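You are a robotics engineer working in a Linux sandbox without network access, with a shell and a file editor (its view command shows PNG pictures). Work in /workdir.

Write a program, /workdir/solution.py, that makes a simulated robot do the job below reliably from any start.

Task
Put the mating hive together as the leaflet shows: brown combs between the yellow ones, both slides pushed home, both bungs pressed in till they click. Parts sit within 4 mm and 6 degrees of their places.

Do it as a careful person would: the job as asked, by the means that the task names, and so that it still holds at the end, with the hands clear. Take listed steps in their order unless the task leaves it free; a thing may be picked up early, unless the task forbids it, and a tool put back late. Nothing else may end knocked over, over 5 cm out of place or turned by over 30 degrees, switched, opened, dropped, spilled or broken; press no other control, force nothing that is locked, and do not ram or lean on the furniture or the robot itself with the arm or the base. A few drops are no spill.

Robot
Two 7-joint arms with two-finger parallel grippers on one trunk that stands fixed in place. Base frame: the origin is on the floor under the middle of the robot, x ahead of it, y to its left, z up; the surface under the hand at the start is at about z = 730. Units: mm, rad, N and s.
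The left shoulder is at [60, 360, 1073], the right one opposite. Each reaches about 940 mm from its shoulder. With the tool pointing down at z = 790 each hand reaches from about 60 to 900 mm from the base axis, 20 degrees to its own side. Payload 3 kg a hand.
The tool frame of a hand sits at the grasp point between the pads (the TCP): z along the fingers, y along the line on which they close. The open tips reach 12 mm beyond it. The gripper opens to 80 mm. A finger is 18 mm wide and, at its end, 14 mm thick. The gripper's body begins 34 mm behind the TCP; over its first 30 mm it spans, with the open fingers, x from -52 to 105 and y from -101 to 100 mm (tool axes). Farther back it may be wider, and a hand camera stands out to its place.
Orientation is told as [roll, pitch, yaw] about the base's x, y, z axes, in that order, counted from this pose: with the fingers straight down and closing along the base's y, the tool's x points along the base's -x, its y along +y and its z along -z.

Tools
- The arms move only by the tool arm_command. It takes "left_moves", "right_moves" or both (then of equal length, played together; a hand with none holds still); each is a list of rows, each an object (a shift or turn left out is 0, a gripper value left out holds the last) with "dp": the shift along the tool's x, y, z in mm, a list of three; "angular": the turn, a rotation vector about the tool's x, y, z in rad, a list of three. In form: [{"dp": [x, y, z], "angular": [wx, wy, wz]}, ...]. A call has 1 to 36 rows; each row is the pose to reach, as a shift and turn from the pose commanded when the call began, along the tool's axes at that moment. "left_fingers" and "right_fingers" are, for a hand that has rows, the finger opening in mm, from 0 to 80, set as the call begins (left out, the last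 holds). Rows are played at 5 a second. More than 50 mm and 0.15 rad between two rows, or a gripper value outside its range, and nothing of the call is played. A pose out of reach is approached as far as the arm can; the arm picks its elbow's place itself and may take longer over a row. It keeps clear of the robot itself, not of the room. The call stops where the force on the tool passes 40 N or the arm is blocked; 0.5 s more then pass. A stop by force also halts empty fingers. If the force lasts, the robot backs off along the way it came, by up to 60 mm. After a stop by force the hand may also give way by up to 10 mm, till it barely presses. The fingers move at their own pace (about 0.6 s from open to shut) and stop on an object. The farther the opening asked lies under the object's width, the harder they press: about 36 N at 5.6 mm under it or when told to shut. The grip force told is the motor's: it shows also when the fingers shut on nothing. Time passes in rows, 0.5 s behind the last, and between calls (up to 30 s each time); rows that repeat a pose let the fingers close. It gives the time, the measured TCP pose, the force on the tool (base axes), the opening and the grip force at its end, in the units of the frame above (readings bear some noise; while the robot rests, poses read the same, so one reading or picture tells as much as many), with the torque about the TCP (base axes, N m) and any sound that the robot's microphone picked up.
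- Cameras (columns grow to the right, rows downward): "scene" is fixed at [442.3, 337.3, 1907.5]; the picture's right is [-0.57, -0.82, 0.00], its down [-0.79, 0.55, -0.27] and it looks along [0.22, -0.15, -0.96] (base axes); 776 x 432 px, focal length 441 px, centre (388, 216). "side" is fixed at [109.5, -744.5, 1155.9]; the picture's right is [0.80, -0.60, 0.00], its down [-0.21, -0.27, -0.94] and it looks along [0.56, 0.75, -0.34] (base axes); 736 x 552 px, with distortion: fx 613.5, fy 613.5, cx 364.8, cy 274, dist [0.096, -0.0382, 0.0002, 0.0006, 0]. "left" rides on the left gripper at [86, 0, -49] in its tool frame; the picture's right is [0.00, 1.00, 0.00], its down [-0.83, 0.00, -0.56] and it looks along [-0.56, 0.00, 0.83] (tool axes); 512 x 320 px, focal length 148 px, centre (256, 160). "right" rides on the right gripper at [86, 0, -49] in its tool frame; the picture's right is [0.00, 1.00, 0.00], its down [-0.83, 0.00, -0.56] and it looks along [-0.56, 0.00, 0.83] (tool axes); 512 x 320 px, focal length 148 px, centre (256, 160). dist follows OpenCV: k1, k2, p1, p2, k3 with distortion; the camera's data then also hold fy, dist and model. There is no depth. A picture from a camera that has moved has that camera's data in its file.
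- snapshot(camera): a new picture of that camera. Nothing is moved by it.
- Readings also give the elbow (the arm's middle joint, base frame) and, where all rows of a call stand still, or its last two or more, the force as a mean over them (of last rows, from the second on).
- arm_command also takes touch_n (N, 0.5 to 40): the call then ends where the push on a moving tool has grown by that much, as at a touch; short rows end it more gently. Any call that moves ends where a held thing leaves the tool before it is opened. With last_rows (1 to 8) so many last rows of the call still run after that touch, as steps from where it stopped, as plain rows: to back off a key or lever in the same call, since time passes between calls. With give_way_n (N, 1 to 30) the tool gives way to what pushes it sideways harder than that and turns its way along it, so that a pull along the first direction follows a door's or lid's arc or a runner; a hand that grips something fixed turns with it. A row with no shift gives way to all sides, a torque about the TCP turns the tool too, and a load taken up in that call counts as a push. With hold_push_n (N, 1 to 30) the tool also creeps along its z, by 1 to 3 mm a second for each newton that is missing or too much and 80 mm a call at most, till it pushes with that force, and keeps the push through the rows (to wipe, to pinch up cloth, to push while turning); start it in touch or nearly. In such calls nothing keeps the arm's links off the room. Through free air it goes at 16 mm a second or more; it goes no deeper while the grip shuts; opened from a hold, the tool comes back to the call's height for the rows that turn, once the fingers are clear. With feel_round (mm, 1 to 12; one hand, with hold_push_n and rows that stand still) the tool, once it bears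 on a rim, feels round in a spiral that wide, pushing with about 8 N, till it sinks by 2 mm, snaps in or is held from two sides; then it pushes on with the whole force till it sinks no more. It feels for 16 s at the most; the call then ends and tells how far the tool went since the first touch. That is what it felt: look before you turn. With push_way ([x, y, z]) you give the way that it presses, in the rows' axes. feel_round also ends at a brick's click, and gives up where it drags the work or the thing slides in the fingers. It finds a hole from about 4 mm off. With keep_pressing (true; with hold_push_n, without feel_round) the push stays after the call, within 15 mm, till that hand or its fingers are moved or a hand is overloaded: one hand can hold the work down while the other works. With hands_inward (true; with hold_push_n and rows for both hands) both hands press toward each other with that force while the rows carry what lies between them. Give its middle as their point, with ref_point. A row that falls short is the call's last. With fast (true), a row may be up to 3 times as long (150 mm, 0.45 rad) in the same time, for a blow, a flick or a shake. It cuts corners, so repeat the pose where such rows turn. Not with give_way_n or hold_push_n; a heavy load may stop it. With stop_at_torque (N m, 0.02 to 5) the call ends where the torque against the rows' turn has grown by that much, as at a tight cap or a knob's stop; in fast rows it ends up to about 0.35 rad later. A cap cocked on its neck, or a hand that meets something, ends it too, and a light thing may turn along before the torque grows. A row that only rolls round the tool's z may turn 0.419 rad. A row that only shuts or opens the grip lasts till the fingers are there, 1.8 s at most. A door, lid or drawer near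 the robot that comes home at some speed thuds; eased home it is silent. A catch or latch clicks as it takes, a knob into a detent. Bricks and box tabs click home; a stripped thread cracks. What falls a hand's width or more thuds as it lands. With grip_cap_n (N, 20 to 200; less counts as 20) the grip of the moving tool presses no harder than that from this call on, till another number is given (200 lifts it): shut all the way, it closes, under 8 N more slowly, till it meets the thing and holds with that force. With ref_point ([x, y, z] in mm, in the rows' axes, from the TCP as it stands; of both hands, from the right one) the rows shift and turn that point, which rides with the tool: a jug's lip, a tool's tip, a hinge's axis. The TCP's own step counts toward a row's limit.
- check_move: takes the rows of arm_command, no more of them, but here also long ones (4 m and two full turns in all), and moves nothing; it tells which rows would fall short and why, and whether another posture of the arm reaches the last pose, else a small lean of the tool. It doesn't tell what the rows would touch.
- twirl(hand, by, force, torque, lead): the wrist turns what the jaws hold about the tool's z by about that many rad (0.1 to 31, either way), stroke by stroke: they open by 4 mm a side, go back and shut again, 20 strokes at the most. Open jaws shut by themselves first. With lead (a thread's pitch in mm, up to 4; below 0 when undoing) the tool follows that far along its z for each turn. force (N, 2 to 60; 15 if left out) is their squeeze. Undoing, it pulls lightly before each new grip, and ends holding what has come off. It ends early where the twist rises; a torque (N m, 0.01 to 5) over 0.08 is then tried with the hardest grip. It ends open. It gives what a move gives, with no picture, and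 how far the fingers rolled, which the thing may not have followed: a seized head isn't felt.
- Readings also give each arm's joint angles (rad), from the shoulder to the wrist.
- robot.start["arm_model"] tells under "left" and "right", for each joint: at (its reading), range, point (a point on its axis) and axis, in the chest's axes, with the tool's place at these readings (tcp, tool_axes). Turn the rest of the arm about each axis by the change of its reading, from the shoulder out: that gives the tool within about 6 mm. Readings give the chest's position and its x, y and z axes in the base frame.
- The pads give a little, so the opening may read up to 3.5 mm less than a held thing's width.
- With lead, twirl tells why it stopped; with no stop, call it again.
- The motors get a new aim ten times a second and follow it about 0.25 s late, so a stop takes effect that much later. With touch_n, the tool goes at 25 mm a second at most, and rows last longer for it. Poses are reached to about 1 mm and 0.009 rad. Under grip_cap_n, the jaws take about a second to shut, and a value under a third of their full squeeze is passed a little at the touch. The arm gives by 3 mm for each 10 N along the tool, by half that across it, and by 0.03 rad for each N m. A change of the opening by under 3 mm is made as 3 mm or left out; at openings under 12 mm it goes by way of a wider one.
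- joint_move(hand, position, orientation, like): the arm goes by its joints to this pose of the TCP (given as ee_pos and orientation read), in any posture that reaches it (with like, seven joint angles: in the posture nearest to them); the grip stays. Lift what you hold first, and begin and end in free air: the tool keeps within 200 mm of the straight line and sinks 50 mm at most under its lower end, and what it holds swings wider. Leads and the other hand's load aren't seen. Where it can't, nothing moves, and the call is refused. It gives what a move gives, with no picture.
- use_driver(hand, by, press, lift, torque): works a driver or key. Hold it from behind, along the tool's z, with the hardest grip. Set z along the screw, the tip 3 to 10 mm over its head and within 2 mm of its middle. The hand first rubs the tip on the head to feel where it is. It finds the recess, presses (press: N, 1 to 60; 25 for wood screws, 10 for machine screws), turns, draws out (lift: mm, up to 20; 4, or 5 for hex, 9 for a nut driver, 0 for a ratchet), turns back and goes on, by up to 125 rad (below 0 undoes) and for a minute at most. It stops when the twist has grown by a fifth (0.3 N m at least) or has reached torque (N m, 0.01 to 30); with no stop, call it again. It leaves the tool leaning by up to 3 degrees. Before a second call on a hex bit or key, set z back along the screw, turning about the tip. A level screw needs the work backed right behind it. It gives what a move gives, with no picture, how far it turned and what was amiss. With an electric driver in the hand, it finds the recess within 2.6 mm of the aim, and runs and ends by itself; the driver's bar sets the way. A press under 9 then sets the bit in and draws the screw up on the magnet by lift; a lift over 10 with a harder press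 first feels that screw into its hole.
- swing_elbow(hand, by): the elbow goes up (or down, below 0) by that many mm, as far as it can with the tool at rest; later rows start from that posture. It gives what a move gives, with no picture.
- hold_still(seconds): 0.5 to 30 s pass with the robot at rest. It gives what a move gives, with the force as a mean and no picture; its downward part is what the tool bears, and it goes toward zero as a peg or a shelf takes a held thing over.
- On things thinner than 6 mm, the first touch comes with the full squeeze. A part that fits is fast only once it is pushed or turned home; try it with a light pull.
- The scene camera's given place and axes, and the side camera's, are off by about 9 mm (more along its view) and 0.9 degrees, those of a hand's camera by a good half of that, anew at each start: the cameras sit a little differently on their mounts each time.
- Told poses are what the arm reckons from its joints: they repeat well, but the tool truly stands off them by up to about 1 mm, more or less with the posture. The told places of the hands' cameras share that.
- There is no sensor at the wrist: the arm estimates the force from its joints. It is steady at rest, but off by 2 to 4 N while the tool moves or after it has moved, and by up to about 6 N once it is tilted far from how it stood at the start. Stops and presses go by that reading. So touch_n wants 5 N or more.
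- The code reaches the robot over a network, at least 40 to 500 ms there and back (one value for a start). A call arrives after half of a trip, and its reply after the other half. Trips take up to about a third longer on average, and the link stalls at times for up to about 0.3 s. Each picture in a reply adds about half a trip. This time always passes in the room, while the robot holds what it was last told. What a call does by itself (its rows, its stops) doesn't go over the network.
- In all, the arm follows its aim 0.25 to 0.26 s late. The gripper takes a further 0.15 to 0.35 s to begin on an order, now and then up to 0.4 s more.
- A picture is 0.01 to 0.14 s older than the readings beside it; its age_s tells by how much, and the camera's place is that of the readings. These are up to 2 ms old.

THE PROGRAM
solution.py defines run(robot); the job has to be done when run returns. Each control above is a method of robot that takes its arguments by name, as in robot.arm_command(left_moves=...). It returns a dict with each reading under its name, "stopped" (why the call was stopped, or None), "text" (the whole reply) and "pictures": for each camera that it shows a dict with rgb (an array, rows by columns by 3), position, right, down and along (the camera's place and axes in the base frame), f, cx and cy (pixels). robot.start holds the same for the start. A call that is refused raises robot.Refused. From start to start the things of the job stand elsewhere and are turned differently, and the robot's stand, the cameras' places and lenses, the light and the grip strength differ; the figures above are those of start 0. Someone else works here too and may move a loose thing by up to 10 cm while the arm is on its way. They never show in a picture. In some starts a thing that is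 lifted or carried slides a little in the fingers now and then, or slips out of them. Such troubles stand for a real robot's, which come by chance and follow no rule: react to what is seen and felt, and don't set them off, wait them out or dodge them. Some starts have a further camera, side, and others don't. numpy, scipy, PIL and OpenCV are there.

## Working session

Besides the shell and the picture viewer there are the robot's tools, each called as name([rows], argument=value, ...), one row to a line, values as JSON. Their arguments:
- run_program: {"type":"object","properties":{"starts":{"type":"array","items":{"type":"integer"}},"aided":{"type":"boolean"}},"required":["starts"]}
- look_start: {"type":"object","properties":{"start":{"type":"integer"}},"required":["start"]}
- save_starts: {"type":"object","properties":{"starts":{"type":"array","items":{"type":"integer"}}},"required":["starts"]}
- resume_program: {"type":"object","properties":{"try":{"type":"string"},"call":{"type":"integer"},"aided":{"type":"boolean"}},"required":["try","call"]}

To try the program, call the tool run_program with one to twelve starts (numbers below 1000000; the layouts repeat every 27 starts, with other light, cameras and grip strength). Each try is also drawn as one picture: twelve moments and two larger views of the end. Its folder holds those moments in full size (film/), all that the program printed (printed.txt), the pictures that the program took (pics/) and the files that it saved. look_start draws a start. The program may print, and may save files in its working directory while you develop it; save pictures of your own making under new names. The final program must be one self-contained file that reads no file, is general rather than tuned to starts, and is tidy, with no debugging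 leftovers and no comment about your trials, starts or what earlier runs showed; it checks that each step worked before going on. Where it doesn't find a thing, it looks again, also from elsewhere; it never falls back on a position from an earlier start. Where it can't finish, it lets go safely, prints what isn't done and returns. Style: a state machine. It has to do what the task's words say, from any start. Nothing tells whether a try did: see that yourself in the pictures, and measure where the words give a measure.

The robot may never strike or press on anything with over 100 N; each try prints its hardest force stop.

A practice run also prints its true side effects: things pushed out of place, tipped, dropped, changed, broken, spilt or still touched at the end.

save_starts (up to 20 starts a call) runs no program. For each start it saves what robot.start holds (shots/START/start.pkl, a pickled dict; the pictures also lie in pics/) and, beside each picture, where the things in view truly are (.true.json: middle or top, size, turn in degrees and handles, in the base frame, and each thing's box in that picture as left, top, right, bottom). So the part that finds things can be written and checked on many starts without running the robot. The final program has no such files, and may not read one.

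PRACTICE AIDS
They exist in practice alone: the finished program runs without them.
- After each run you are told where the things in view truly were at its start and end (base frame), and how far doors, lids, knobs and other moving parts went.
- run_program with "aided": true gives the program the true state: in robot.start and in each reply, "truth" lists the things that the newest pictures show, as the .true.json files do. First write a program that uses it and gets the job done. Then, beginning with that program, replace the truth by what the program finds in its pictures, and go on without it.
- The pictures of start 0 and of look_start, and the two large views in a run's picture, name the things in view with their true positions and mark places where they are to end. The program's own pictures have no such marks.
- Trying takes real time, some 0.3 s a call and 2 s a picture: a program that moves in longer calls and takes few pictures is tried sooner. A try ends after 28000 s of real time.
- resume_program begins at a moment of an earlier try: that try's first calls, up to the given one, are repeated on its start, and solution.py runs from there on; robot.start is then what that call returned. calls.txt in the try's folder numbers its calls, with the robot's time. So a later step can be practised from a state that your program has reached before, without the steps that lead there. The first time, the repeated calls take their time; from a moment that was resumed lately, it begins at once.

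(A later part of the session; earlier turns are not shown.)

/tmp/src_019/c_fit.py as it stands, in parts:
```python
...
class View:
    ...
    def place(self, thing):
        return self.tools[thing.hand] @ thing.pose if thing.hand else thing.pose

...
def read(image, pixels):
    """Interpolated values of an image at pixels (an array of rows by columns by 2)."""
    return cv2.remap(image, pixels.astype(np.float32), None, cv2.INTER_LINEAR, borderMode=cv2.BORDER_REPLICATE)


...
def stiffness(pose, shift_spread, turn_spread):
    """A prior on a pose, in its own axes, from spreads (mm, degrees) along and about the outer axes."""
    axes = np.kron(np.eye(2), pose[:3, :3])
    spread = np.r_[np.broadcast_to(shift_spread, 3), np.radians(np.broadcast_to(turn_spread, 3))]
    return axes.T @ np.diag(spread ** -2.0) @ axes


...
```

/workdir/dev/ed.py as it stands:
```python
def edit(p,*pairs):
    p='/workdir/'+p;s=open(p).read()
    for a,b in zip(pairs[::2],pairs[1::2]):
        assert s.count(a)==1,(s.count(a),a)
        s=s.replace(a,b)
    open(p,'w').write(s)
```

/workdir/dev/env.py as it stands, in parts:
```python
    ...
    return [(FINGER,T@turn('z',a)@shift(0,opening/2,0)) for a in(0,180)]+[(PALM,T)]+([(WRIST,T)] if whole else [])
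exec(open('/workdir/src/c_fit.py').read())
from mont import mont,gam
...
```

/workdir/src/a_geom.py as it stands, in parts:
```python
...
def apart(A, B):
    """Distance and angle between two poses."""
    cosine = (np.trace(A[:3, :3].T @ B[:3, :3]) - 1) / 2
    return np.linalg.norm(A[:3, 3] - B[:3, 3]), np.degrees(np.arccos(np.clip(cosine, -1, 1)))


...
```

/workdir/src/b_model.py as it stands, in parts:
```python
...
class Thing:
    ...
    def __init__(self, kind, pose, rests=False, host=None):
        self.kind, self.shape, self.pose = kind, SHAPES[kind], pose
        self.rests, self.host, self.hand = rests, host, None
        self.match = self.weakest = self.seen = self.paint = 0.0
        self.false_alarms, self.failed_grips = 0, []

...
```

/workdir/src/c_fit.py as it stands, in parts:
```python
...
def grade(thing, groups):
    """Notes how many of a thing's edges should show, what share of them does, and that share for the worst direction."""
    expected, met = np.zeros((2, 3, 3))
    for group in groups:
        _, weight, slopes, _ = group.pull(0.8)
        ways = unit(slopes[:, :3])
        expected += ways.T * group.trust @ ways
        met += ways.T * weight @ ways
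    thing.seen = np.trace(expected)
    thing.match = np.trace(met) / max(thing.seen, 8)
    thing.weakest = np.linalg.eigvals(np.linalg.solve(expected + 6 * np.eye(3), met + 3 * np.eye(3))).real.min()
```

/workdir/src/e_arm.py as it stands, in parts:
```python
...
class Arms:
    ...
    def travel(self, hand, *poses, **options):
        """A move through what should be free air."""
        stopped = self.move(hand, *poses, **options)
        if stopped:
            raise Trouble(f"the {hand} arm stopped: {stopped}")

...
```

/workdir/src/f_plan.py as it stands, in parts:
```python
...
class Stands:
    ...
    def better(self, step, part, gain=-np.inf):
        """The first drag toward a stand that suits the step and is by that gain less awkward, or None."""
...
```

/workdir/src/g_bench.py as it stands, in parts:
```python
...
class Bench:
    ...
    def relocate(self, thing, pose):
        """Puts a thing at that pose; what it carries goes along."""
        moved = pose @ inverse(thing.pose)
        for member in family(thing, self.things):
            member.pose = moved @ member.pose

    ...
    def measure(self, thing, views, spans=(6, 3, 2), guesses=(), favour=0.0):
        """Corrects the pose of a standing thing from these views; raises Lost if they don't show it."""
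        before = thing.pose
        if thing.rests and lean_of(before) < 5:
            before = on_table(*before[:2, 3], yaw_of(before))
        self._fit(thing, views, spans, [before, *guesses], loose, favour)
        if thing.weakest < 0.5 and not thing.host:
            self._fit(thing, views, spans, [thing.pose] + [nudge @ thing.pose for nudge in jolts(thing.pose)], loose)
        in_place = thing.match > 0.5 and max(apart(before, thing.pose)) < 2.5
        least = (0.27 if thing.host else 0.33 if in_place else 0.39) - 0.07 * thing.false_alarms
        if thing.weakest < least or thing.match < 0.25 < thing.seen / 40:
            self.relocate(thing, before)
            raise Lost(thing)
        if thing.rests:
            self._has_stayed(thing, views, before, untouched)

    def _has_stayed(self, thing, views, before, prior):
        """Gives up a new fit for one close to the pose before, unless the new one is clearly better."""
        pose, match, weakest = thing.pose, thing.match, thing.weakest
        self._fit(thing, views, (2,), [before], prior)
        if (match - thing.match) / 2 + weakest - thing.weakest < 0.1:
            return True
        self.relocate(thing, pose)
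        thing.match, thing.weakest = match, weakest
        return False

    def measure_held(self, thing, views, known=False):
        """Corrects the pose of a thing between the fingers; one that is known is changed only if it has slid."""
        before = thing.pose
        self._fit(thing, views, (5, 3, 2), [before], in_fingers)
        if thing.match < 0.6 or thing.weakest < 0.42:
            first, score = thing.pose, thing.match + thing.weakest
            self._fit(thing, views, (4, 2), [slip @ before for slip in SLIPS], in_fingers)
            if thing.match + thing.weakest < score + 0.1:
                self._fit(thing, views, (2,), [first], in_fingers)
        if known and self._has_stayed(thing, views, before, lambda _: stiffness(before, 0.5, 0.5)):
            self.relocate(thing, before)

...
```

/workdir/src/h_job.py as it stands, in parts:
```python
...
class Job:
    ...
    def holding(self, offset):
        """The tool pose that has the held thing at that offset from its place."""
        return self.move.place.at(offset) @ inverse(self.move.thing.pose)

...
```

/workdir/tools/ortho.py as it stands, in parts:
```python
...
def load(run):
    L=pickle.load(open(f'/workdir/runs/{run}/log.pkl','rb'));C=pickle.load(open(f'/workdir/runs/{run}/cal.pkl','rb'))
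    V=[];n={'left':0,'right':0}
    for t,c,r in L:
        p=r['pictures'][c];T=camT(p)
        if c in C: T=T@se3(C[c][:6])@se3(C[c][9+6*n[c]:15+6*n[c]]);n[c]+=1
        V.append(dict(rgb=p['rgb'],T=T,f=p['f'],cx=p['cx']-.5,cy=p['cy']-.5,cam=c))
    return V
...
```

```bash
cd /workdir && cat src/h_job.py src/z_run.py
```

```text
# ---------------------------------------------------------- the state machine

# Poses of the left hand (x, y, z, yaw, tilt), mirrored for the right one: two rounds of the bench, and out of the way.
TOURS = ([(600, 300, 1080, 0, -15), (690, 170, 1060, -35, -5), (790, 300, 1050, 0, 3), (700, 400, 1050, -90, -15),
          (690, 500, 1060, 30, -8)],
         [(640, 110, 1040, 0, -12), (770, 130, 1050, -40, 12), (700, 280, 1040, 40, -10), (780, 430, 1050, 10, 5),
          (620, 450, 1040, -30, -18)])
PARKING = (490, 400, 1060, -50, 15)
PATIENCE = 8  # Setbacks in one step.
MOST_MOVES = 20  # Plans for one step.
TIME_LIMIT = 2400
NUDGES = np.array([(0, 0), (0, 0), (1, 0), (-1, 0), (0, 1), (0, -1), (1.5, 1.5), (-1.5, 1.5), (-1.5, -1.5), (1.5, -1.5)])
PLAY = {"floor": 2.0, "feeder": 1.5, "roof": 1.6}


def vantage(hand, x, y, z, yaw, tilt):
    return tool_pose(x, y * SIDE[hand], z, yaw * SIDE[hand], tilt)


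class State(Enum):
    SURVEY = auto()
    CHOOSE = auto()
    PLAN = auto()
    APPROACH = auto()
    GRIP = auto()
    DRAG = auto()
    PULL = auto()
    CARRY = auto()
    INSERT = auto()
    RELEASE = auto()
    PUSH = auto()
    CHECK = auto()
    REVIEW = auto()
    RECOVER = auto()
    SEARCH = auto()
    FINISH = auto()
    END = auto()


class Job:
    """Each state is a method of the same name that gives the next state."""

    def __init__(self, robot):
        self.arms, self.bench, self.steps = Arms(robot), Bench(), leaflet()
        self.step, self.move, self.origin, self.lost, self.likely = self.steps[0], None, None, None, []
        self.reviews, self.tours = ["crown", "roof", None], 0

    def run(self, state=State.SURVEY):
        while state is not State.END:
            try:
                state = getattr(self, state.name.lower())()
            except (Trouble, Lost, self.arms.robot.Refused) as setback:
                print(f"{self.step.name}: {setback}")
                self.step.setbacks += 1
                self.lost = getattr(setback, "thing", None)
                hopeless = self.step.setbacks > PATIENCE + 3 * bool(self.bench.held)
                state = State.END if state is State.FINISH else State.FINISH if hopeless else State.RECOVER

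    # Helpers

    def go(self, hand, end, opening, **options):
        """Takes a hand, with what it holds, to a pose by a clear route."""
        arms = self.arms
        load = self.bench.held if self.bench.held and self.bench.held.hand == hand else None
        if max(apart(arms.tool(hand), end)) < 1.5 and (load or abs(arms.opening(hand) - opening) < 3):
            return
        path = route(hand, arms.tool(hand), end, max(opening, arms.opening(hand)), self.bench.standing, load)
        if path is None:
            raise Trouble("no clear route")
        arms.travel(hand, *path, fingers=None if load else opening, **options)

    def park(self, hand):
        self.go(hand, vantage(hand, *PARKING), 80)
        if self.arms.wound_up(hand):
            self.arms.unwind(hand)

    def reach(self, hand, end, opening):
        """Takes an empty hand to its next work, with the other one out of the way."""
        self.park(OTHER[hand])
        if self.arms.wound_up(hand):
            self.park(hand)
        self.go(hand, end, opening)

    def rise(self, hand, height=HOVER):
        tool = self.arms.tool(hand)
        self.arms.travel(hand, above(tool, 2), above(tool, 25), within_reach(hand, above(tool, height)), pace=15)

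    def look(self):
        return [self.arms.snapshot(hand) for hand in HANDS]

    def tour(self):
        """Views of the whole bench from the free hands, from other places than the last time."""
        views, held = [], self.bench.held
        hands = without(HANDS, held and held.hand)
        for hand in hands:
            self.park(hand)
        if held:
            self.withdraw()
            self.go(held.hand, shift(z=40) @ vantage(held.hand, *PARKING), 0, pace=25, spin=5)
        for hand in hands:
            for spot in TOURS[self.tours % 2]:
                self.go(hand, vantage(hand, *spot), 80)
                views.append(self.arms.snapshot(hand))
            self.park(hand)
        self.tours += 1
        return views

    def holding(self, offset):
        """The tool pose that has the held thing at that offset from its place."""
        return self.move.place.at(offset) @ inverse(self.move.thing.pose)

    def watch(self, known=True):
        """Measures the thing in hand and its host in the same pictures; gives how far out of its place it is."""
        thing, hand, _, place, _ = self.move
        views = self.look()
        self.bench.measure_held(thing, views, known)
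        if place.host:
            self.bench.measure(place.host, views, (5, 3, 2))
        return place.miss(self.arms.tool(hand) @ thing.pose)[0]

    def align(self, offset):
        for _ in range(3):
            self.arms.travel(self.move.hand, self.holding(offset), pace=5, touch_n=9)
            self.watch()
            if max(apart(self.arms.aims[self.move.hand], self.holding(offset))) < 0.8:
                break

    def thread(self, first, last, aside):
        """Takes the thing in hand past a catch, trying a little to each side if it snags."""
        thing, hand, _, place, _ = self.move
        level = thing.kind == "floor"  # Its thin edge is stroked down over the slot till it finds it.
        across, stroke = (np.array([UP, 0 * UP]), 2.5 * UP) if level else (np.eye(3)[:2], 0 * UP)
        marks = ((first + 4, 1), (0.8 * first + 0.2 * last, 1), (0.2 * first + 0.8 * last, -1), (last, 0))
        for nudge in NUDGES[:4 if level else None] @ across * PLAY.get(thing.kind, 1.0):
            offsets = [place.outward * out + stroke * share + aside + nudge for out, share in marks]
            self.align(offsets[0])
            touched = self.arms.move(hand, *map(self.holding, offsets), pace=1.5, touch_n=8)
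            if touched:
                self.check_grip()
                self.arms.travel(hand, shift(*place.host.pose[:3, :3] @ place.outward * 3) @ self.arms.tool(hand), pace=2)
            if self.watch() < last + 2.5 and not touched:
                return
        raise Trouble("it doesn't go in")

    def check_grip(self):
        if self.arms.opening(self.move.hand) < self.move.grip.width / 2:
            raise Trouble("the fingers are empty")

    def withdraw(self):
        """Eases the thing in hand out of where it is."""
        thing, hand = self.move[:2]
        tool, way = self.arms.tool(hand), 22 * UP
        if thing.kind == "floor":
            slot = self.steps[0].places(self.bench.all("body")[0])[0]
            out, aside = slot.miss(tool @ thing.pose)
            if -5 < out < 134 and np.linalg.norm(aside) < 7:
                way = slot.host.pose[:3, :3] @ slot.outward * (136 - out)
        self.arms.travel(hand, shift(*way) @ tool, pace=5)

    def let_go(self, thing, opening, host=None):
        hand = thing.hand
        self.bench.hand_over(thing, self.arms.tool(hand) @ thing.pose, host=host)
        self.arms.fingers(hand, opening)

    def next_step(self):
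        return next((step for step in self.steps if not step.done), None)

    # States

    def survey(self):
        wanted, views = Counter(step.kind for step in self.steps) + Counter(["body"]), []
        for _ in range(3):
            views += self.tour()
            self.bench.things = identify(views[-20:])
            missing = wanted - Counter(thing.kind for thing in self.bench.things)
            if not missing:
                return State.CHOOSE
        print("Not found:", ", ".join(missing))
        return State.FINISH

    def choose(self):
        step = self.next_step()
        if self.reviews and self.reviews[0] == (step and step.kind):
            return State.REVIEW
        self.step = step or self.step
        return State.PLAN if step else State.FINISH

    def plan(self):
        step, things = self.step, self.bench.things
        step.plans += 1
        if step.setbacks > PATIENCE or step.plans > MOST_MOVES or self.arms.reply["clock"] > TIME_LIMIT:
            return State.FINISH
        parts = [step.thing] if step.thing else without(self.bench.all(step.kind), *(other.thing for other in self.steps))
        body, places = self.bench.all("body")[0], step.places(self.bench.all(step.host)[0])
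        planners = [Planner(part, things) for part in parts]
        ideas = [lambda: step.entered() and step.pushes < 3 and planners[0].push(step.place()),
                 lambda: step.kind == "grid" and Stands(body, things).better(step, parts[0], 1.5),
                 *(partial(planner.direct, places) for planner in planners),
                 lambda: step.entered() and planners[0].push(step.place()),
                 lambda: planners[0].find(places),
                 lambda: (step.entered() or not step.thing) and Stands(body, things).better(step, parts[0])]
        self.move = next(filter(None, (idea() for idea in ideas)), None)
        if self.move is None and max(step.misses()) < 7:
            print(f"{step.name}: it may be a little off its place, but can't be reached to mend that")
            step.accept()
            return State.CHOOSE
        if self.move is None:
            step.setbacks += 2
            raise Trouble("no way to do it")
        return {Transfer: State.APPROACH, Pull: State.PULL, Push: State.PUSH}[type(self.move)]

    def approach(self):
        thing, hand, grip, _, _ = self.move
        planned = thing.pose
        self.reach(hand, above(planned @ grip.pose, HOVER), grip.opening)
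        self.bench.locate(thing, self.look())
        return State.PLAN if max(apart(planned, thing.pose)) > 5 else State.GRIP

    def grip(self):
        thing, hand, grip, place, track = self.move
        arms = self.arms
        arms.travel(hand, above(thing.pose @ grip.pose, 28), pace=15)
        self.bench.locate(thing, [arms.snapshot(hand)], (4, 2))
        tool = thing.pose @ grip.pose
        if (arms.move(hand, above(tool, 28), above(tool, 2), tool, pace=3, touch_n=9)
                or abs(arms.fingers(hand, 0) - grip.width) > 4):
            thing.failed_grips.append((hand, grip))
            raise Trouble("the fingers didn't get hold of the part")
        if track:
            return State.DRAG
        self.origin = place if thing.host and thing.host.kind in ("body", "crown") else present_place(thing)
        self.bench.hand_over(thing, gripped(inverse(arms.tool(hand)) @ thing.pose, grip), hand)
        return State.CARRY

    def drag(self):
        thing, hand, grip, _, track = self.move
        # Scraping over the bench would shake the floor slide out, so once that is in the body is lifted a little.
        lift, tools = shift(z=12 if self.steps[0].thing else 2), [pose @ grip.pose for pose in track]
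        try:
            self.arms.travel(hand, lift @ self.arms.tool(hand), *(lift @ tool for tool in tools), pace=10, spin=2.5)
            self.arms.travel(hand, tools[-1], pace=3)
        finally:
            reached = self.arms.tool(hand) @ inverse(grip.pose)
            self.bench.relocate(thing, on_table(*reached[:2, 3], yaw_of(reached)))
        self.arms.fingers(hand, grip.opening)
        self.rise(hand)
        self.bench.measure(thing, self.look(), (10, 6, 3, 2))
        return State.PLAN

    def pull(self):
        thing, hand, press, way = self.move
        planned = thing.pose
        self.reach(hand, above(press, HOVER), 0)
        self.bench.measure(thing, self.look())
        if max(apart(planned, thing.pose)) > 5:
            return State.PLAN
        press = thing.pose @ inverse(planned) @ press
        self.arms.travel(hand, press, pace=12)
        if not self.arms.move(hand, shift(z=-12) @ press, pace=1.2, touch_n=7):
            raise Lost(thing)
        start = self.arms.tool(hand)
        self.arms.move(hand, shift(*way) @ start, pace=6, hold_push_n=12, push_way=(start[:3, :3].T @ -UP).tolist())
        along = apply(inverse(thing.pose), press[:3, 3])[0]
        before = thing.pose
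        for _ in range(8):
            thing.pose = towed(thing.pose, along, (self.arms.tool(hand) - start)[:3, 3] / 8)
        self.rise(hand)
        self.bench.measure(thing, self.look(), (12, 6, 3, 2), [between(before, thing.pose, share) for share in (0, 0.5)])
        return State.PLAN

    def carry(self):
        thing, hand, grip, place, _ = self.move
        self.withdraw()
        self.go(hand, self.holding(place.way[0]), grip.width, pace=25, spin=5)
        return State.INSERT

    def insert(self):
        thing, hand, grip, place, _ = self.move
        arms, end = self.arms, place.way[-1] @ place.outward
        out = self.watch(known=False)
        if place.catches:
            before = place.outward * (place.catches[0][0] + 4)
            arms.travel(hand, *map(self.holding, [*place.way[:-1][:2], before]), pace=5, touch_n=9)
        for first, out in place.catches:
            # The roof has to pass the crown board, which may lie a little off the body, before it meets the body.
            crown = thing.kind == "roof" and first > 15 and next(step for step in self.steps if step.kind == "crown")
            self.thread(first, out, crown.place().miss(crown.thing.pose)[1] if crown else 0)
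        if out > end + 9:
            arms.travel(hand, self.holding(place.outward * (end + 6)), pace=5, touch_n=10)
            self.watch()
        firm = thing.kind == "gate" and bool(place.host)
        arms.move(hand, self.holding(place.outward * (end or (-8 if firm else -1.5))), pace=1.2, touch_n=16 if firm else 7)
        self.check_grip()
        return State.RELEASE

    def release(self):
        thing, hand, grip, place, _ = self.move
        self.let_go(thing, letting_go(thing, grip), place.host)
        if not place.host:
            thing.pose = leaned(place.pose, 90) if place.leaning else place.pose
            thing.rests = place.leaning or place is not self.origin or lean_of(place.pose) < 1
        elif place.host.kind == self.step.host:
            self.step.thing, self.step.pushes = thing, 0
        self.rise(hand, 45)
        return State.PLAN if self.step.entered() else State.CHECK

    def push(self):
        thing, hand, poke = self.move
        step, arms, place = self.step, self.arms, self.step.place()

        def tool(out):
            return place.host.pose @ shift(*place.outward * out) @ poke

        self.reach(hand, above(tool(max(step.misses()[0], 0) + 9), 45), 0)
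        self.bench.locate(thing, self.look(), place=place)
        if step.seated():
            step.accept()
            return State.CHOOSE
        if not step.entered():
            raise Trouble("it isn't in its way in")
        start, clicks = tool(max(step.misses()[0], 0) + 9), arms.clicks
        step.pushes += 1
        arms.travel(hand, above(start, 45), above(start, 2), start, pace=5, touch_n=9)
        if thing.kind == "floor":
            arms.move(hand, tool(-3), pace=2, touch_n=12)
        else:
            for depth, pace in ((5, 2), (10, 2), (15, 2), (20, 2), (30, 1 + step.pushes * 2)):
                if arms.move(hand, tool(-depth), pace=pace) or arms.clicks > clicks:
                    break
            step.clicked |= arms.clicks > clicks
        arms.travel(hand, tool(9), above(tool(9), 45), pace=8, fingers=None)
        thing.pose = place.host.pose @ place.pose
        return State.CHECK

    def check(self):
        thing, step = self.move.thing, self.step
        if not (thing.host and thing.host.kind == step.host):
            self.bench.locate(thing, self.look(), (8, 5, 3, 2))
            return State.PLAN
        views = self.look()
        self.bench.locate(thing, views, place=step.place())
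        if not step.seated():
            self.rise(self.move.hand, 50)
            self.bench.locate(thing, views + self.look(), place=step.place())
        if not step.seated():
            raise Trouble("it isn't home")
        step.accept()
        return State.CHOOSE

    def review(self):
        """Looks over all that is done before it is covered, and at the end."""
        body = self.bench.all("body")[0]
        covered = {"crown": (), "roof": ("grid", "feeder", "comb", "foundation"),
                   None: ("grid", "feeder", "comb", "foundation", "crown", "bung")}[self.reviews.pop(0)]
        x, y, _ = apply(body.pose, [0, -25 - 20 * len(covered) / 4, 0])
        hand = "left" if y > 20 else "right"
        self.reach(hand, within_reach(hand, tool_pose(x, y, TABLE + 235, yaw_of(body.pose) + 90, 5)), 80)
        views = self.look()
        for step in self.steps:
            if step.done and step.kind not in covered:
                self.bench.locate(step.thing, views, place=step.place())
                if step.seated(0.7):
                    step.accept()
                else:
                    step.done, step.pushes = False, 0
        return State.CHOOSE

    def recover(self):
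        arms, held = self.arms, self.bench.held
        self.likely = []
        if held and arms.fingers(held.hand, 0) < self.move.grip.width / 2:
            self.let_go(held, 30)
            self.lost, self.likely = held, [self.origin, self.move.place]
        elif held and not self.lost and (self.step.setbacks % 2 == 0 or self.step.setbacks > PATIENCE):
            held.failed_grips.append((held.hand, self.move.grip))
            self.move = self.move._replace(place=self.origin)
        for hand in without(HANDS, self.bench.held and self.bench.held.hand):
            if arms.tool(hand)[2, 3] < TABLE + 230:
                if isinstance(self.move, Transfer) and 2 < arms.opening(hand) < self.move.grip.opening - 3:
                    arms.fingers(hand, min(arms.opening(hand) + 8, self.move.grip.opening))
                self.rise(hand)
        if self.bench.held:
            return State.SEARCH if self.lost else State.CARRY
        return State.SEARCH if self.lost or self.step.setbacks % 2 == 0 else State.CHOOSE

    def search(self):
        """Looks for a lost thing from here; failing that, looks at everything again from all round."""
        lost, bench = self.lost, self.bench
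        if not (lost and bench.find_again(lost, self.look(), 170, self.likely) and lost.weakest > 0.5):
            views = self.tour()
            for thing in [thing for thing in bench.standing if not thing.host and thing is not lost]:
                try:
                    bench.measure(thing, nearest_views(views, thing, 5))
                except Lost:
                    bench.find_again(thing, views, 170)
            if lost and not bench.find_again(lost, views, 400, self.likely):
                raise Lost(lost)
        for step in self.steps:
            step.done = step.done and step.seated(0.7)
        return State.CARRY if bench.held else State.CHOOSE

    def finish(self):
        for step in self.steps:
            if not step.done:
                print("Not done:", step.name)
        held = self.bench.held
        if held:
            hand, tool = held.hand, self.arms.tool(held.hand)
            lowest = apply(tool @ held.pose, held.shape.corners)[:, 2].min()
            self.arms.move(hand, shift(z=TABLE - lowest) @ tool, pace=4, touch_n=7)
            self.let_go(held, self.move.grip.opening)
            self.rise(hand)
        for hand in HANDS:
            self.park(hand)
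        return State.END


def run(robot):
    Job(robot).run()
```

```bash
cd /workdir && cat dev/t_watch.py; echo ------; cat dev/t_watch2.py; echo -----; cat dev/episodes.py; echo ----; cat dev/lib.py; echo ----; cat dev/dbg2.py; cat mk2; cat dev/ed.py
```

```text
# replays the watches with the present estimator: error of held thing relative to its host
exec(open('/workdir/dev/lib.py').read())
E=pickle.load(open('/workdir/dev/episodes.pkl','rb'));part=int(sys.argv[1]);rows=[]
def terr(t,v,truth):
    m=apply(v.place(t),t.shape.middle);c=[u for u in truth if KIND.get(u['name'])==t.kind]
    return min((m-u['centre'] for u in c),key=np.linalg.norm) if c else np.full(3,np.nan)
for ei,e in enumerate(E):
    if ei%2!=part or len(e['looks'])<3: continue
    B=None
    for k,(a,b,first) in enumerate(e['looks'][:14]):
        V=[lv(e['run'],a),lv(e['run'],b)];V[1].mounts=V[0].mounts;truth=V[1].e['truth']
        if B is None:B=Bench();B.things=V[0].things;t=B.held;host=B.all('crown' if t.kind=='bung' else 'body')[0]
        p=t.pose,host.pose
        B.measure_held(t,V,not first)
        try:B.measure(host,V,(5,3,2))
        except Lost:print('LOST',e['run'],a)
        rows.append((e['run'],a,k,t.kind,terr(t,V[0],truth),terr(host,V[0],truth),apart(p[0],t.pose),apart(p[1],host.pose)))
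pickle.dump(rows,open('/tmp/watch%d.pkl'%part,'wb'))
------
import pickle,numpy as np
np.set_printoptions(suppress=True,precision=1,linewidth=200)
rows=sorted(pickle.load(open('/tmp/watch0.pkl','rb'))+pickle.load(open('/tmp/watch1.pkl','rb')),key=lambda r:r[:2])
rel=lambda r:np.linalg.norm((r[4]-r[5])[:2])
for kind in sorted({r[3] for r in rows}):
    S=[rel(r) for r in rows if r[3]==kind and r[2]>0];print(kind.ljust(10),len(S),np.nanpercentile(S,[50,90,100]))
seen=set()
for r in rows:
    if (rel(r)>3.7 or r[2]>0 and (r[6][0]>2 or r[7][0]>2.5)) and (r[0],r[3],round(rel(r))) not in seen: seen.add((r[0],r[3],round(rel(r))));print(r[0],r[1],r[2],r[3],r[4],r[5],np.array(r[6]),np.array(r[7]))
-----
# episodes of watches: (run, [[a,b],...], kind); one episode per grip
import re,glob,pickle
out=[]
for d in sorted(glob.glob('/workdir/runs/02[4678]*')+glob.glob('/workdir/runs/029*')+glob.glob('/workdir/runs/03*')):
    try:L=open(d+'/log.txt').read().splitlines()
    except: continue
    cur=None;first=False
    for l in L:
        if l.startswith('GRIP'): cur=None
        if l.startswith('INSERT'): first=True
        m=re.match(r'   see v\[(\d+), (\d+)\] (\w+)\(held\).*err',l)
        if m:
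            if cur is None: cur=dict(run=d.split('/')[-1],kind=m[3],looks=[]);out.append(cur)
            cur['looks'].append((int(m[1]),int(m[2]),first));first=False
pickle.dump(out,open('/workdir/dev/episodes.pkl','wb'))
from collections import Counter
print(len(out),sum(len(e['looks']) for e in out),Counter(e['kind'] for e in out))
----
import sys,pickle,time,glob,json,os
sys.path.insert(0,'/workdir/tools')
for _f in sorted(glob.glob('/workdir/src/[a-y]*.py')): exec(compile(open(_f).read(),_f,'exec'))
from mont import mont,gam
def fmt(T): return '(%.1f %.1f %.1f y%.1f l%.1f)'%(*T[:3,3],yaw_of(T),lean_of(T))
KIND={'hive body':'body','floor slide':'floor','entrance slide':'gate','queen grid':'grid','syrup feeder':'feeder','foundation frame':'foundation','comb frame':'comb','crown board':'crown','hive roof':'roof','cork bung':'bung','slotted block':'block','frame rack':'rack'}
def from_truth(L):
    out=[]
    for t in L:
        if t['name'] not in KIND: continue
        k=KIND[t['name']];R=turn('z',t['yaw'])@turn('y',-t['tilt'] if k=='gate' and t['tilt']<5 else t['tilt'] if k=='grid' else 0)
        if k=='gate' and t['tilt']>5: R=turn('z',t['yaw'])@turn('y',t['tilt']*(1 if t['tilt']>80 else -1))
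        out.append(Thing(k,shift(*t['centre'])@R@shift(*-SHAPES[k].middle)))
    return out
def truth(s):
    T={}
    for f in sorted(glob.glob(f'/workdir/shots/{s%27}/pics/*.true.json')):
        for t in json.load(open(f))['things']: T[(t['name'],tuple(t['centre']))]=t
    return from_truth(T.values())
def load_views(path,keep_mounts=False):
    L=pickle.load(open(path,'rb'));m={c:np.eye(4) for c in HANDS+('scene',)};V=[]
    for e in L:
        T=e['told'];v=View(e['camera'],dict(rgb=e['rgb'],position=T[:3,3],right=T[:3,0],down=T[:3,1],along=T[:3,2],f=e['f'],cx=e['centre'][0]+.5,cy=e['centre'][1]+.5),e['mounts'] if keep_mounts else m,e['tools'],e['openings']);v.e=e;V.append(v)
    return V
def start_views(s):
    st=pickle.load(open(f'/workdir/shots/{s}/start.pkl','rb'))
    class R: start=st
    a=Arms(R)
    return [View(c,st['pictures'][c],a.mounts,{h:a.tool(h) for h in HANDS},{h:80 for h in HANDS}) for c in('left','right','scene')]
def overlay(view,groups,sc=3,crop=None):
    im=gam(cv2.resize(np.clip(view.rgb,0,255).astype('u1')[:,:,::-1],None,fx=sc,fy=sc,interpolation=cv2.INTER_CUBIC))
    allp=[]
    for g in groups:
        if g.view is not view: continue
        px=view.project(apply(view.place(g.thing),g.points))[0];w=g.pull(.8)[1]/g.trust;allp.append(px)
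        for p,a in zip(px,w): cv2.circle(im,tuple(np.round(((p+.5)*sc-.5)*16).astype(int)),12,(0,255,0) if a>.4 else (255,0,255),-1,cv2.LINE_AA,4)
    if crop and allp:
        p=np.vstack(allp);a=np.maximum(p.min(0)-crop,0)*sc;b=(p.max(0)+crop)*sc;im=im[int(a[1]):int(b[1]),int(a[0]):int(b[0])]
    return im
def draw(view,things,sc=2,crop=None):
    G=[Edges(view,t,things,2) for t in things];return overlay(view,[g for g in G if len(g.index)],sc,crop)
def thaw(L):
    th=[Thing(k,p,r) for k,p,r,_,_ in L]
    for t,e in zip(th,L): t.host=None if e[3] is None else th[e[3]];t.hand=e[4]
    return th
def rundir(r): return glob.glob('/workdir/runs/%s*'%r)[0] if not os.path.isdir('/workdir/runs/'+r) else '/workdir/runs/'+r
def lv(r,n):
    e=pickle.load(open(rundir(r)+'/views/%d.pkl'%n,'rb'));T=e['told']
    v=View(e['camera'],dict(rgb=e['rgb'],position=T[:3,3],right=T[:3,0],down=T[:3,1],along=T[:3,2],f=e['f'],cx=e['centre'][0]+.5,cy=e['centre'][1]+.5),e['mounts'],e['tools'],e['openings']);v.e=e;v.things=thaw(e['things']);v.n=n;return v
def job_at(r,n):
    S=pickle.load(open(rundir(r)+'/state/%d.pkl'%n,'rb'));J=Job.__new__(Job);J.bench=Bench();th=J.bench.things=thaw(S['things']);J.steps=leaflet()
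    for s,(i,done),c in zip(J.steps,S['steps'],S['clicked']):s.thing=None if i is None else th[i];s.done=done;s.clicked=c
    class A: reply=dict(clock=0)
    J.arms=A;J.step=J.next_step();return J
----

# ---- development harness
import re,sys,pickle,time,json,os,traceback
KIND={'hive body':'body','floor slide':'floor','entrance slide':'gate','queen grid':'grid','syrup feeder':'feeder','foundation frame':'foundation','comb frame':'comb','crown board':'crown','hive roof':'roof','cork bung':'bung','slotted block':'block','frame rack':'rack'}
class D: n=0;log=[];truth=[];job=None;clock=0;base=0;last={}
def fmt(T): return '(%.1f %.1f %.1f y%.1f l%.1f)'%(*T[:3,3],yaw_of(T),lean_of(T))
def freeze(things): return [(t.kind,t.pose,t.rests,things.index(t.host) if t.host in things else None,t.hand) for t in things]
def thaw(L):
    th=[Thing(k,p,r) for k,p,r,_,_ in L]
    for t,e in zip(th,L): t.host=None if e[3] is None else th[e[3]];t.hand=e[4]
    return th
class Spy:
    def __init__(s,robot): s.r=robot;s.start=robot.start;s.Refused=robot.Refused
    def __getattr__(s,name):
        def call(**k):
            if D.n>CFG.get('calls',1300) or D.clock>2800 or time.process_time()>2000: raise SystemError('WATCHDOG')
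            D.n+=1;r=getattr(s.r,name)(**k);D.clock=r.get('clock',D.clock)
            L=r.get('truth');L=L['things'] if isinstance(L,dict) else L
            if name=='snapshot' and L:
                if D.last.get('n')!=D.n-1:D.truth=[]
                D.truth+=[t for t in L if t not in D.truth];D.last['n']=D.n
            if name=='arm_command':
                h='left' if 'left_moves' in k else 'right'
                ex=[l[:170] for l in r['text'].splitlines() if not l.startswith(('stops so far','left_','right_','clock','chest','left j','right j')) and l.strip()];ex=[re.sub('the force on the tool changed by as much.*','TOUCH',l) for l in ex]
                o={a:b for a,b in k.items() if 'moves' not in a and a!='push_way'}
                print('     #%d %.0fs %s %dr %s %s F%s op%.1f'%(D.n,D.clock,h[0],len(k[h+'_moves']),o or '',r[h+'_ee_pos'],r[h+'_wrist_force'],r[h+'_opening']),ex or '','q%.1f,%.1f'%tuple(r[h+'_joint angles'][0:3:2]) if abs(r[h+'_joint angles'][2])>1 else '')
            elif name!='snapshot':print('     #%d NOTE'%D.n,name,r[k['hand']+'_joint angles'],r['stopped'])
            return r
        return call
_snap=Arms.snapshot
def snapshot(self,camera):
    v=_snap(self,camera)
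    e=dict(camera=camera,told=v.told,f=v.f,centre=v.centre,tools=v.tools,openings=v.openings,rgb=v.raw,mounts=dict(v.mounts),clock=D.clock,call=D.n,truth=list(D.truth),things=freeze(D.job.bench.things))
    os.makedirs('views',exist_ok=True);pickle.dump(e,open('views/%d.pkl'%D.n,'wb'));v.n=D.n
    return v
Arms.snapshot=snapshot
_vi=View.__init__
def vi(self,camera,picture,*a):
    _vi(self,camera,picture,*a);self.raw=picture['rgb']
View.__init__=vi
def versus(t,pose):
    m=apply(pose,t.shape.middle);c=[u for u in D.truth if KIND.get(u['name'])==t.kind]
    if not c:return ''
    u=min(c,key=lambda u:np.linalg.norm(m-u['centre']))
    return 'err%s yaw%d/%d tilt%d'%((m-u['centre']).round(1),yaw_of(pose),u['yaw'],u['tilt'])
def spy_measure(name):
    f=getattr(Bench,name)
    def measure(self,t,views,*a,**k):
        b=t.pose
        try: return f(self,t,views,*a,**k)
        finally:
            d=apply(t.pose,t.shape.middle)-apply(b,t.shape.middle)
            print('   see v%s %s%s m%.2f w%.2f n%d d%s %.1fdeg %s'%([v.n for v in views][-2:],t.kind,'(held)'*bool(t.hand),t.match,t.weakest,t.seen,d.round(1),apart(b,t.pose)[1],versus(t,views[0].place(t))))
    setattr(Bench,name,measure)
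spy_measure('measure');spy_measure('measure_held')
def wrap_state(st):
    f=getattr(Job,st.name.lower())
    def g(self):
        D.tr=getattr(D,'tr',0)+1
        if D.tr>900 or self.step.setbacks>CFG.get('sb',4): raise SystemError('WATCHDOG')
        print('%s [%s] #%d %.0fs cpu%.0f'%(st.name,self.step.name,D.n,D.clock,time.process_time()))
        if st is State.PLAN or st is State.CHOOSE:
            th=self.bench.things;os.makedirs('state',exist_ok=True)
            pickle.dump(dict(things=freeze(th),steps=[(th.index(s.thing) if s.thing in th else None,s.done) for s in self.steps],clicked=[s.clicked for s in self.steps],reviews=list(self.reviews),mounts=dict(self.arms.mounts)),open('state/%d.pkl'%D.n,'wb'))
            if st is State.PLAN and CFG.get('stop')==self.step.name and self.next_step() is self.step:return State.END
        if st is State.RECOVER:
            self.arms.snapshot('scene');D.truth=D.truth[:];print('   TRUE',[(KIND.get(u['name']),u['centre'],u['yaw'],u['tilt']) for u in D.truth if KIND.get(u['name'],'') in(self.step.kind,self.lost and self.lost.kind)])
        r=f(self)
        if st is State.PLAN and isinstance(self.move,Transfer):
            m=self.move;print('   plan',m.thing.kind,m.hand,fmt(m.thing.pose),'->',fmt(m.place.at()),'grip',m.grip.pose[:3,3].round(),'tilt %.0f'%(180-lean_of(m.place.at()@m.grip.pose)))
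        if st is State.SEARCH and self.lost:print('   found',self.lost.kind,fmt(self.lost.pose),'m%.2f w%.2f'%(self.lost.match,self.lost.weakest),versus(self.lost,self.lost.pose))
        if st is State.SURVEY:
            for t in self.bench.things:print('   ',t.kind,fmt(t.pose),'m%.2f w%.2f p%.2f'%(t.match,t.weakest,t.paint),versus(t,t.pose))
        return r
    setattr(Job,st.name.lower(),g)
for _s in State:
    if _s is not State.END:wrap_state(_s)
_sd=Step.seated
def seated(self,*a):
    r=_sd(self,*a);print('   miss %s out %.1f aside %.1f deg %.1f'%(self.kind,*self.misses()),r);return r
Step.seated=seated
def run(robot):
    sys.stdout=open('log.txt','w',buffering=1);np.set_printoptions(suppress=True,linewidth=200)
    job=D.job=Job(Spy(robot));state=State.SURVEY
    if CFG.get('resume') and robot.start['clock']>1:
        d,n=CFG['resume'];D.n=n;S=pickle.load(open('/workdir/%s/state/%d.pkl'%(d,n),'rb'))
        th=job.bench.things=thaw(S['things']);job.arms.mounts.update(S['mounts']);state=State.CHOOSE
        for s,(i,done),c in zip(job.steps,S['steps'],S.get('clicked',[True]*13)):s.thing=None if i is None else th[i];s.done=done;s.clicked=c and s.thing is not None
        job.reviews=S.get('reviews',job.reviews)
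    try: job.run(state)
    except Exception: print(traceback.format_exc())
#!/bin/bash
# ./mk2 "dict(resume=('runs/016_start0',80),stop='feeder')"
cd /workdir; (cat src/[a-y]*.py; echo; echo "CFG=${1:-dict()}"; cat dev/dbg2.py) > solution.py; python -m py_compile solution.py
def edit(p,*pairs):
    p='/workdir/'+p;s=open(p).read()
    for a,b in zip(pairs[::2],pairs[1::2]):
        assert s.count(a)==1,(s.count(a),a)
        s=s.replace(a,b)
    open(p,'w').write(s)
```

```bash
cd /workdir && cp -r src src_bak_0 && cat > /tmp/e1.py <<'EOF'
exec(open('/workdir/dev/ed.py').read())
edit('src/c_fit.py',
'''    """Notes how many of a thing's edges should show, what share of them does, and that share for the worst direction."""
    expected, met = np.zeros((2, 3, 3))
''','''    """Notes how many of a thing's edges should show, what share of them does, that share for the worst direction,
    and how many millimetres a pixel covers there."""
    expected, met = np.zeros((2, 3, 3))
    sharpness = 1e-6
''',
'''        met += ways.T * weight @ ways
''','''        met += ways.T * weight @ ways
        sharpness += weight @ (slopes[:, :3] ** 2).sum(1)
''',
'''    thing.match = np.trace(met) / max(thing.seen, 8)
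''','''    thing.match = np.trace(met) / max(thing.seen, 8)
    thing.grain = np.sqrt(np.trace(met) / sharpness)
''')
edit('src/b_model.py','self.match = self.weakest = self.seen = self.paint = 0.0','self.match = self.weakest = self.seen = self.grain = self.paint = 0.0')
edit('src/g_bench.py',
'''        if thing.rests:
            self._has_stayed(thing, views, before, untouched)

    def _has_stayed(self, thing, views, before, prior):
        """Gives up a new fit for one close to the pose before, unless the new one is clearly better."""
''','''        if thing.rests and thing.grain > 2.3 and apart(before, thing.pose)[0] < 3 * thing.grain:
            self.relocate(thing, before)  # From afar, so small a shift can't be told from the camera's own error.
        elif thing.rests:
            self._has_stayed(thing, views, before, untouched, 0.1)

    def _has_stayed(self, thing, views, before, prior, margin):
        """Gives up a new fit for one close to the pose before, unless the new one is by that margin better."""
''',
'weakest - thing.weakest < 0.1:','weakest - thing.weakest < margin:',
'''    def measure_held(self, thing, views, known=False):
        """Corrects the pose of a thing between the fingers; one that is known is changed only if it has slid."""
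''','''    def measure_held(self, thing, views, margin):
        """Corrects the pose of a thing between the fingers, if another one fits by that margin better."""
''',
'if known and self._has_stayed(thing, views, before, lambda _: stiffness(before, 0.5, 0.5)):','if margin and self._has_stayed(thing, views, before, lambda _: stiffness(before, 0.5, 0.5), margin):')
edit('src/h_job.py',
'def watch(self, known=True):','def watch(self, margin=0.22):',
'self.bench.measure_held(thing, views, known)','self.bench.measure_held(thing, views, margin)',
'if self.watch() < last + 2.5 and not touched:','if self.watch(0.1 if touched else 0.22) < last + 2.5 and not touched:',
'out = self.watch(known=False)','out = self.watch(margin=0)',
'''            arms.travel(hand, self.holding(place.outward * (end + 6)), pace=5, touch_n=10)
            self.watch()
''','''            arms.travel(hand, self.holding(place.outward * (end + 6)), pace=5, touch_n=10)
''')
edit('dev/t_watch.py','B.measure_held(t,V,not first)','B.measure_held(t,V,0 if first else .22)',"apart(p[1],host.pose)))","apart(p[1],host.pose),host.grain))","print('LOST',e['run'],a)","print('LOST',e['run'],a,t.kind,host.match,host.weakest,host.seen,host.grain)")
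edit('dev/dbg2.py',"w%.2f n%d d%s","w%.2f n%d g%.1f d%s","t.weakest,t.seen,d.round","t.weakest,t.seen,t.grain,d.round")
EOF
python /tmp/e1.py && export OMP_NUM_THREADS=1 && (python dev/t_watch.py 0 & python dev/t_watch.py 1; wait) && python dev/t_watch2.py && python - <<'EOF'
import pickle,numpy as np
rows=pickle.load(open('/tmp/watch0.pkl','rb'))+pickle.load(open('/tmp/watch1.pkl','rb'))
for kind in sorted({r[3] for r in rows}): print(kind,np.percentile([r[8] for r in rows if r[3]==kind],[0,10,50,90,100]).round(2))
EOF
```

```text
LOST 026_start17 543 bung 0.3490448933802229 0.23193100414203496 257.5 0.9278306829714035
LOST 026_start17 564 bung 0.5343859127640131 0.23321364352706186 240.50000000000006 0.9644287785542783
LOST 026_start17 568 bung 0.5332323849128418 0.2518483643497461 261.0 0.8613773569517088
LOST 026_start17 571 bung 0.5567743766451898 0.253425962942718 253.0 0.8529068446393986
LOST 026_start17 574 bung 0.5245907303550175 0.22397072660318929 260.0 0.8753550540393473
LOST 026_start17 595 bung 0.5460042457717038 0.22154733411550204 244.00000000000003 0.9890815581026495
LOST 026_start17 599 bung 0.5379252160237995 0.23372713453177285 227.50000000000003 0.889041845622601
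LOST 026_start17 602 bung 0.5254795799533523 0.21677209041201895 222.50000000000003 0.8471861479603197
LOST 028_start55 86 floor 0.5979210175238324 0.3692977658956206 269.0 1.19607495372685
LOST 028_start55 294 comb 0.4807279158046267 0.35808962805359856 923.4999999999993 0.5046116135096225
LOST 028_start55 300 comb 0.5102487159708342 0.3863759077019743 480.9999999999998 0.42203887749181446
LOST 026_start3 325 feeder 0.29465463458586755 0.20041966021955704 282.5 1.8099057744303635
LOST 026_start3 346 feeder 0.23660505663182346 0.14510799230223664 439.00000000000006 0.9790245292783863
LOST 026_start3 350 feeder 0.27187532676183873 0.15614684308715782 449.5 0.955472678216471
LOST 026_start3 353 feeder 0.19493474613713593 0.13122218022858811 450.5000000000001 1.0164542755390016
LOST 026_start3 356 feeder 0.27268726543328187 0.08765006303180645 585.0000000000005 0.5668473986310137
bung       40 [ 0.9 11.5 12.4]
comb       160 [1.7 2.6 4.8]
crown      27 [1.3 1.9 2.2]
feeder     55 [ 1.3  2.  40.2]
floor      106 [1.1 2.8 6.3]
foundation 63 [1.1 1.9 4.1]
gate       84 [ 1.   1.9 13.5]
grid       78 [0.9 1.4 2. ]
roof       77 [ 1.6 10.6 11.7]
024_start13 47 4 floor [ 1.8 -1.6 -0.2] [ 1.7 -1.   0.5] [0. 0.] [8.5 0.1]
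024_start13 205 2 comb [-2.8 -0.4 -1.5] [ 0.4 -2.7  0.4] [0. 0.] [0.4 0. ]
024_start13 212 4 comb [-3.6 -0.4 -1.4] [ 0.3 -3.1  0.4] [0. 0.] [0.5 0. ]
026_start12 41 2 floor [-0.  -0.3  0.1] [-0.1 -0.   0.5] [0. 0.] [2.7 0.2]
026_start17 86 3 floor [-0.1  0.5 -1.3] [-1.1 -3.4  0.5] [0. 0.] [2.8 2.8]
026_start17 564 1 bung [-0.6 -0.5 -1.7] [ 1.2 10.9  0.6] [3.  2.6] [0. 0.]
026_start17 568 2 bung [-0.6 -0.4 -1.9] [ 1.2 10.9  0.6] [0. 0.] [0. 0.]
026_start2 350 1 foundation [ 1.5 -0.8  0.7] [-0.7 -0.6  0.5] [3.8 1.6] [0.3 0.1]
026_start3 92 2 floor [ 1.   0.6 -1. ] [0.2 1.2 0.5] [0. 0.] [3.3 0. ]
026_start3 201 2 gate [  3.9   6.4 -24. ] [-1.   0.3  0.5] [1.4 0.3] [0. 0.]
026_start3 204 3 gate [  4.5   6.8 -23.3] [-1.   0.3  0.5] [0. 0.] [0. 0.]
026_start3 213 4 gate [ 6.7 11.7  8.7] [-0.5  0.3  0.5] [5.4 5.1] [0.5 0. ]
026_start3 325 0 feeder [0.  2.6 9.6] [ -4.6 -38.6   0.5] [17.5 10.1] [0.1 0.1]
026_start3 346 1 feeder [ 0.7  0.4 -0.5] [ -4.6 -38.6   0.5] [10.6  2.4] [0. 0.]
026_start3 350 2 feeder [-0.1  0.9 -1.5] [ -4.6 -38.6   0.5] [0. 0.] [0. 0.]
027_start12 38 1 floor [-0.8 -0.4 -0.5] [-0.5 -1.3  0.5] [2.4 4.3] [0.4 0. ]
027_start12 44 3 floor [-0.7 -0.4 -1.1] [-4.5 -1.2  0.5] [0. 0.] [0. 0.]
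027_start12 50 5 floor [-0.2 -1.  -0.2] [-6.5 -1.2  0.5] [0. 0.] [0. 0.]
027_start14 53 6 floor [ 1.8 -0.4  1.7] [ 0.4 -0.7  0.5] [0. 0.] [10.5  1.3]
027_start14 62 9 floor [ 1.3  0.3 -0.4] [ 0.8 -1.3  0.5] [0. 0.] [8.7 0.4]
027_start5 72 3 floor [ 1.6 -0.5  0.1] [ 1.2 -1.3  0.5] [0. 0.] [4.4 0.2]
028_start55 77 2 floor [-0.3 -0.2 -0. ] [ 0.7 -0.   0.5] [0. 0.] [4.1 1.1]
028_start55 350 1 comb [ 1.9  0.9 -0.4] [1.6 0.3 0.4] [2.5 2. ] [1.  0.2]
028_start55 365 6 comb [ 1.7  0.5 -0.7] [1.1 3.3 0.4] [0. 0.] [3.8 0.1]
028_start55 398 1 foundation [-1.6 -0.3  3. ] [2.3 1.  0.4] [0. 0.] [0.2 0.1]
028_start55 455 1 crown [-0.9  0.7 -0.1] [0.3 0.3 0.5] [3.4 0.6] [0.3 0.1]
028_start55 577 0 roof [-1.   3.3  0.8] [1.  0.1 0.5] [2.3 1. ] [0.1 0. ]
028_start64 233 8 comb [ 1.3  0.8 -1.2] [ 1.  -0.1  0.4] [3.4 1.2] [1.8 0.5]
028_start65 55 2 floor [-0.  -0.4 -0.5] [-0.8 -0.1  0.5] [0. 0.] [3.  0.2]
028_start69 87 1 gate [ 1.5 -4.5 -0.4] [-1.4 -1.9  0.4] [0. 0.] [0.3 0. ]
028_start69 93 3 gate [ 0.5 -1.1 -0.5] [-1.4 -1.7  0.5] [2.4 1. ] [0.3 0. ]
028_start75 50 5 floor [ 0.7 -1.  -0. ] [ 0.1 -1.2  0.5] [0. 0.] [5.3 0.6]
028_start75 502 9 roof [-1.   1.   0.4] [0.5 0.5 0.5] [3.  2.4] [0. 0.]
028_start75 630 0 roof [-1.1  0.2 -0.1] [ 7.1 -7.4  0.5] [2.  0.3] [0. 0.]
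028_start75 634 1 roof [-1.   1.   0.5] [ 7.1 -7.4  0.5] [0. 0.] [0. 0.]
028_start75 640 3 roof [-0.5 -0.3  0.4] [ 7.1 -7.4  0.5] [0. 0.] [0. 0.]
bung [0.44 0.57 0.67 0.86 0.99]
comb [0.42 0.54 0.66 1.15 1.4 ]
crown [0.6  0.63 3.62 3.84 3.91]
feeder [0.55 0.61 1.37 1.63 1.81]
floor [1.08 1.22 2.23 2.49 3.2 ]
foundation [0.57 0.62 0.74 1.3  1.42]
gate [0.28 0.51 0.96 1.24 4.01]
grid [0.46 0.54 0.96 1.15 1.36]
roof [3.61 3.74 3.84 4.1  4.4 ]
```

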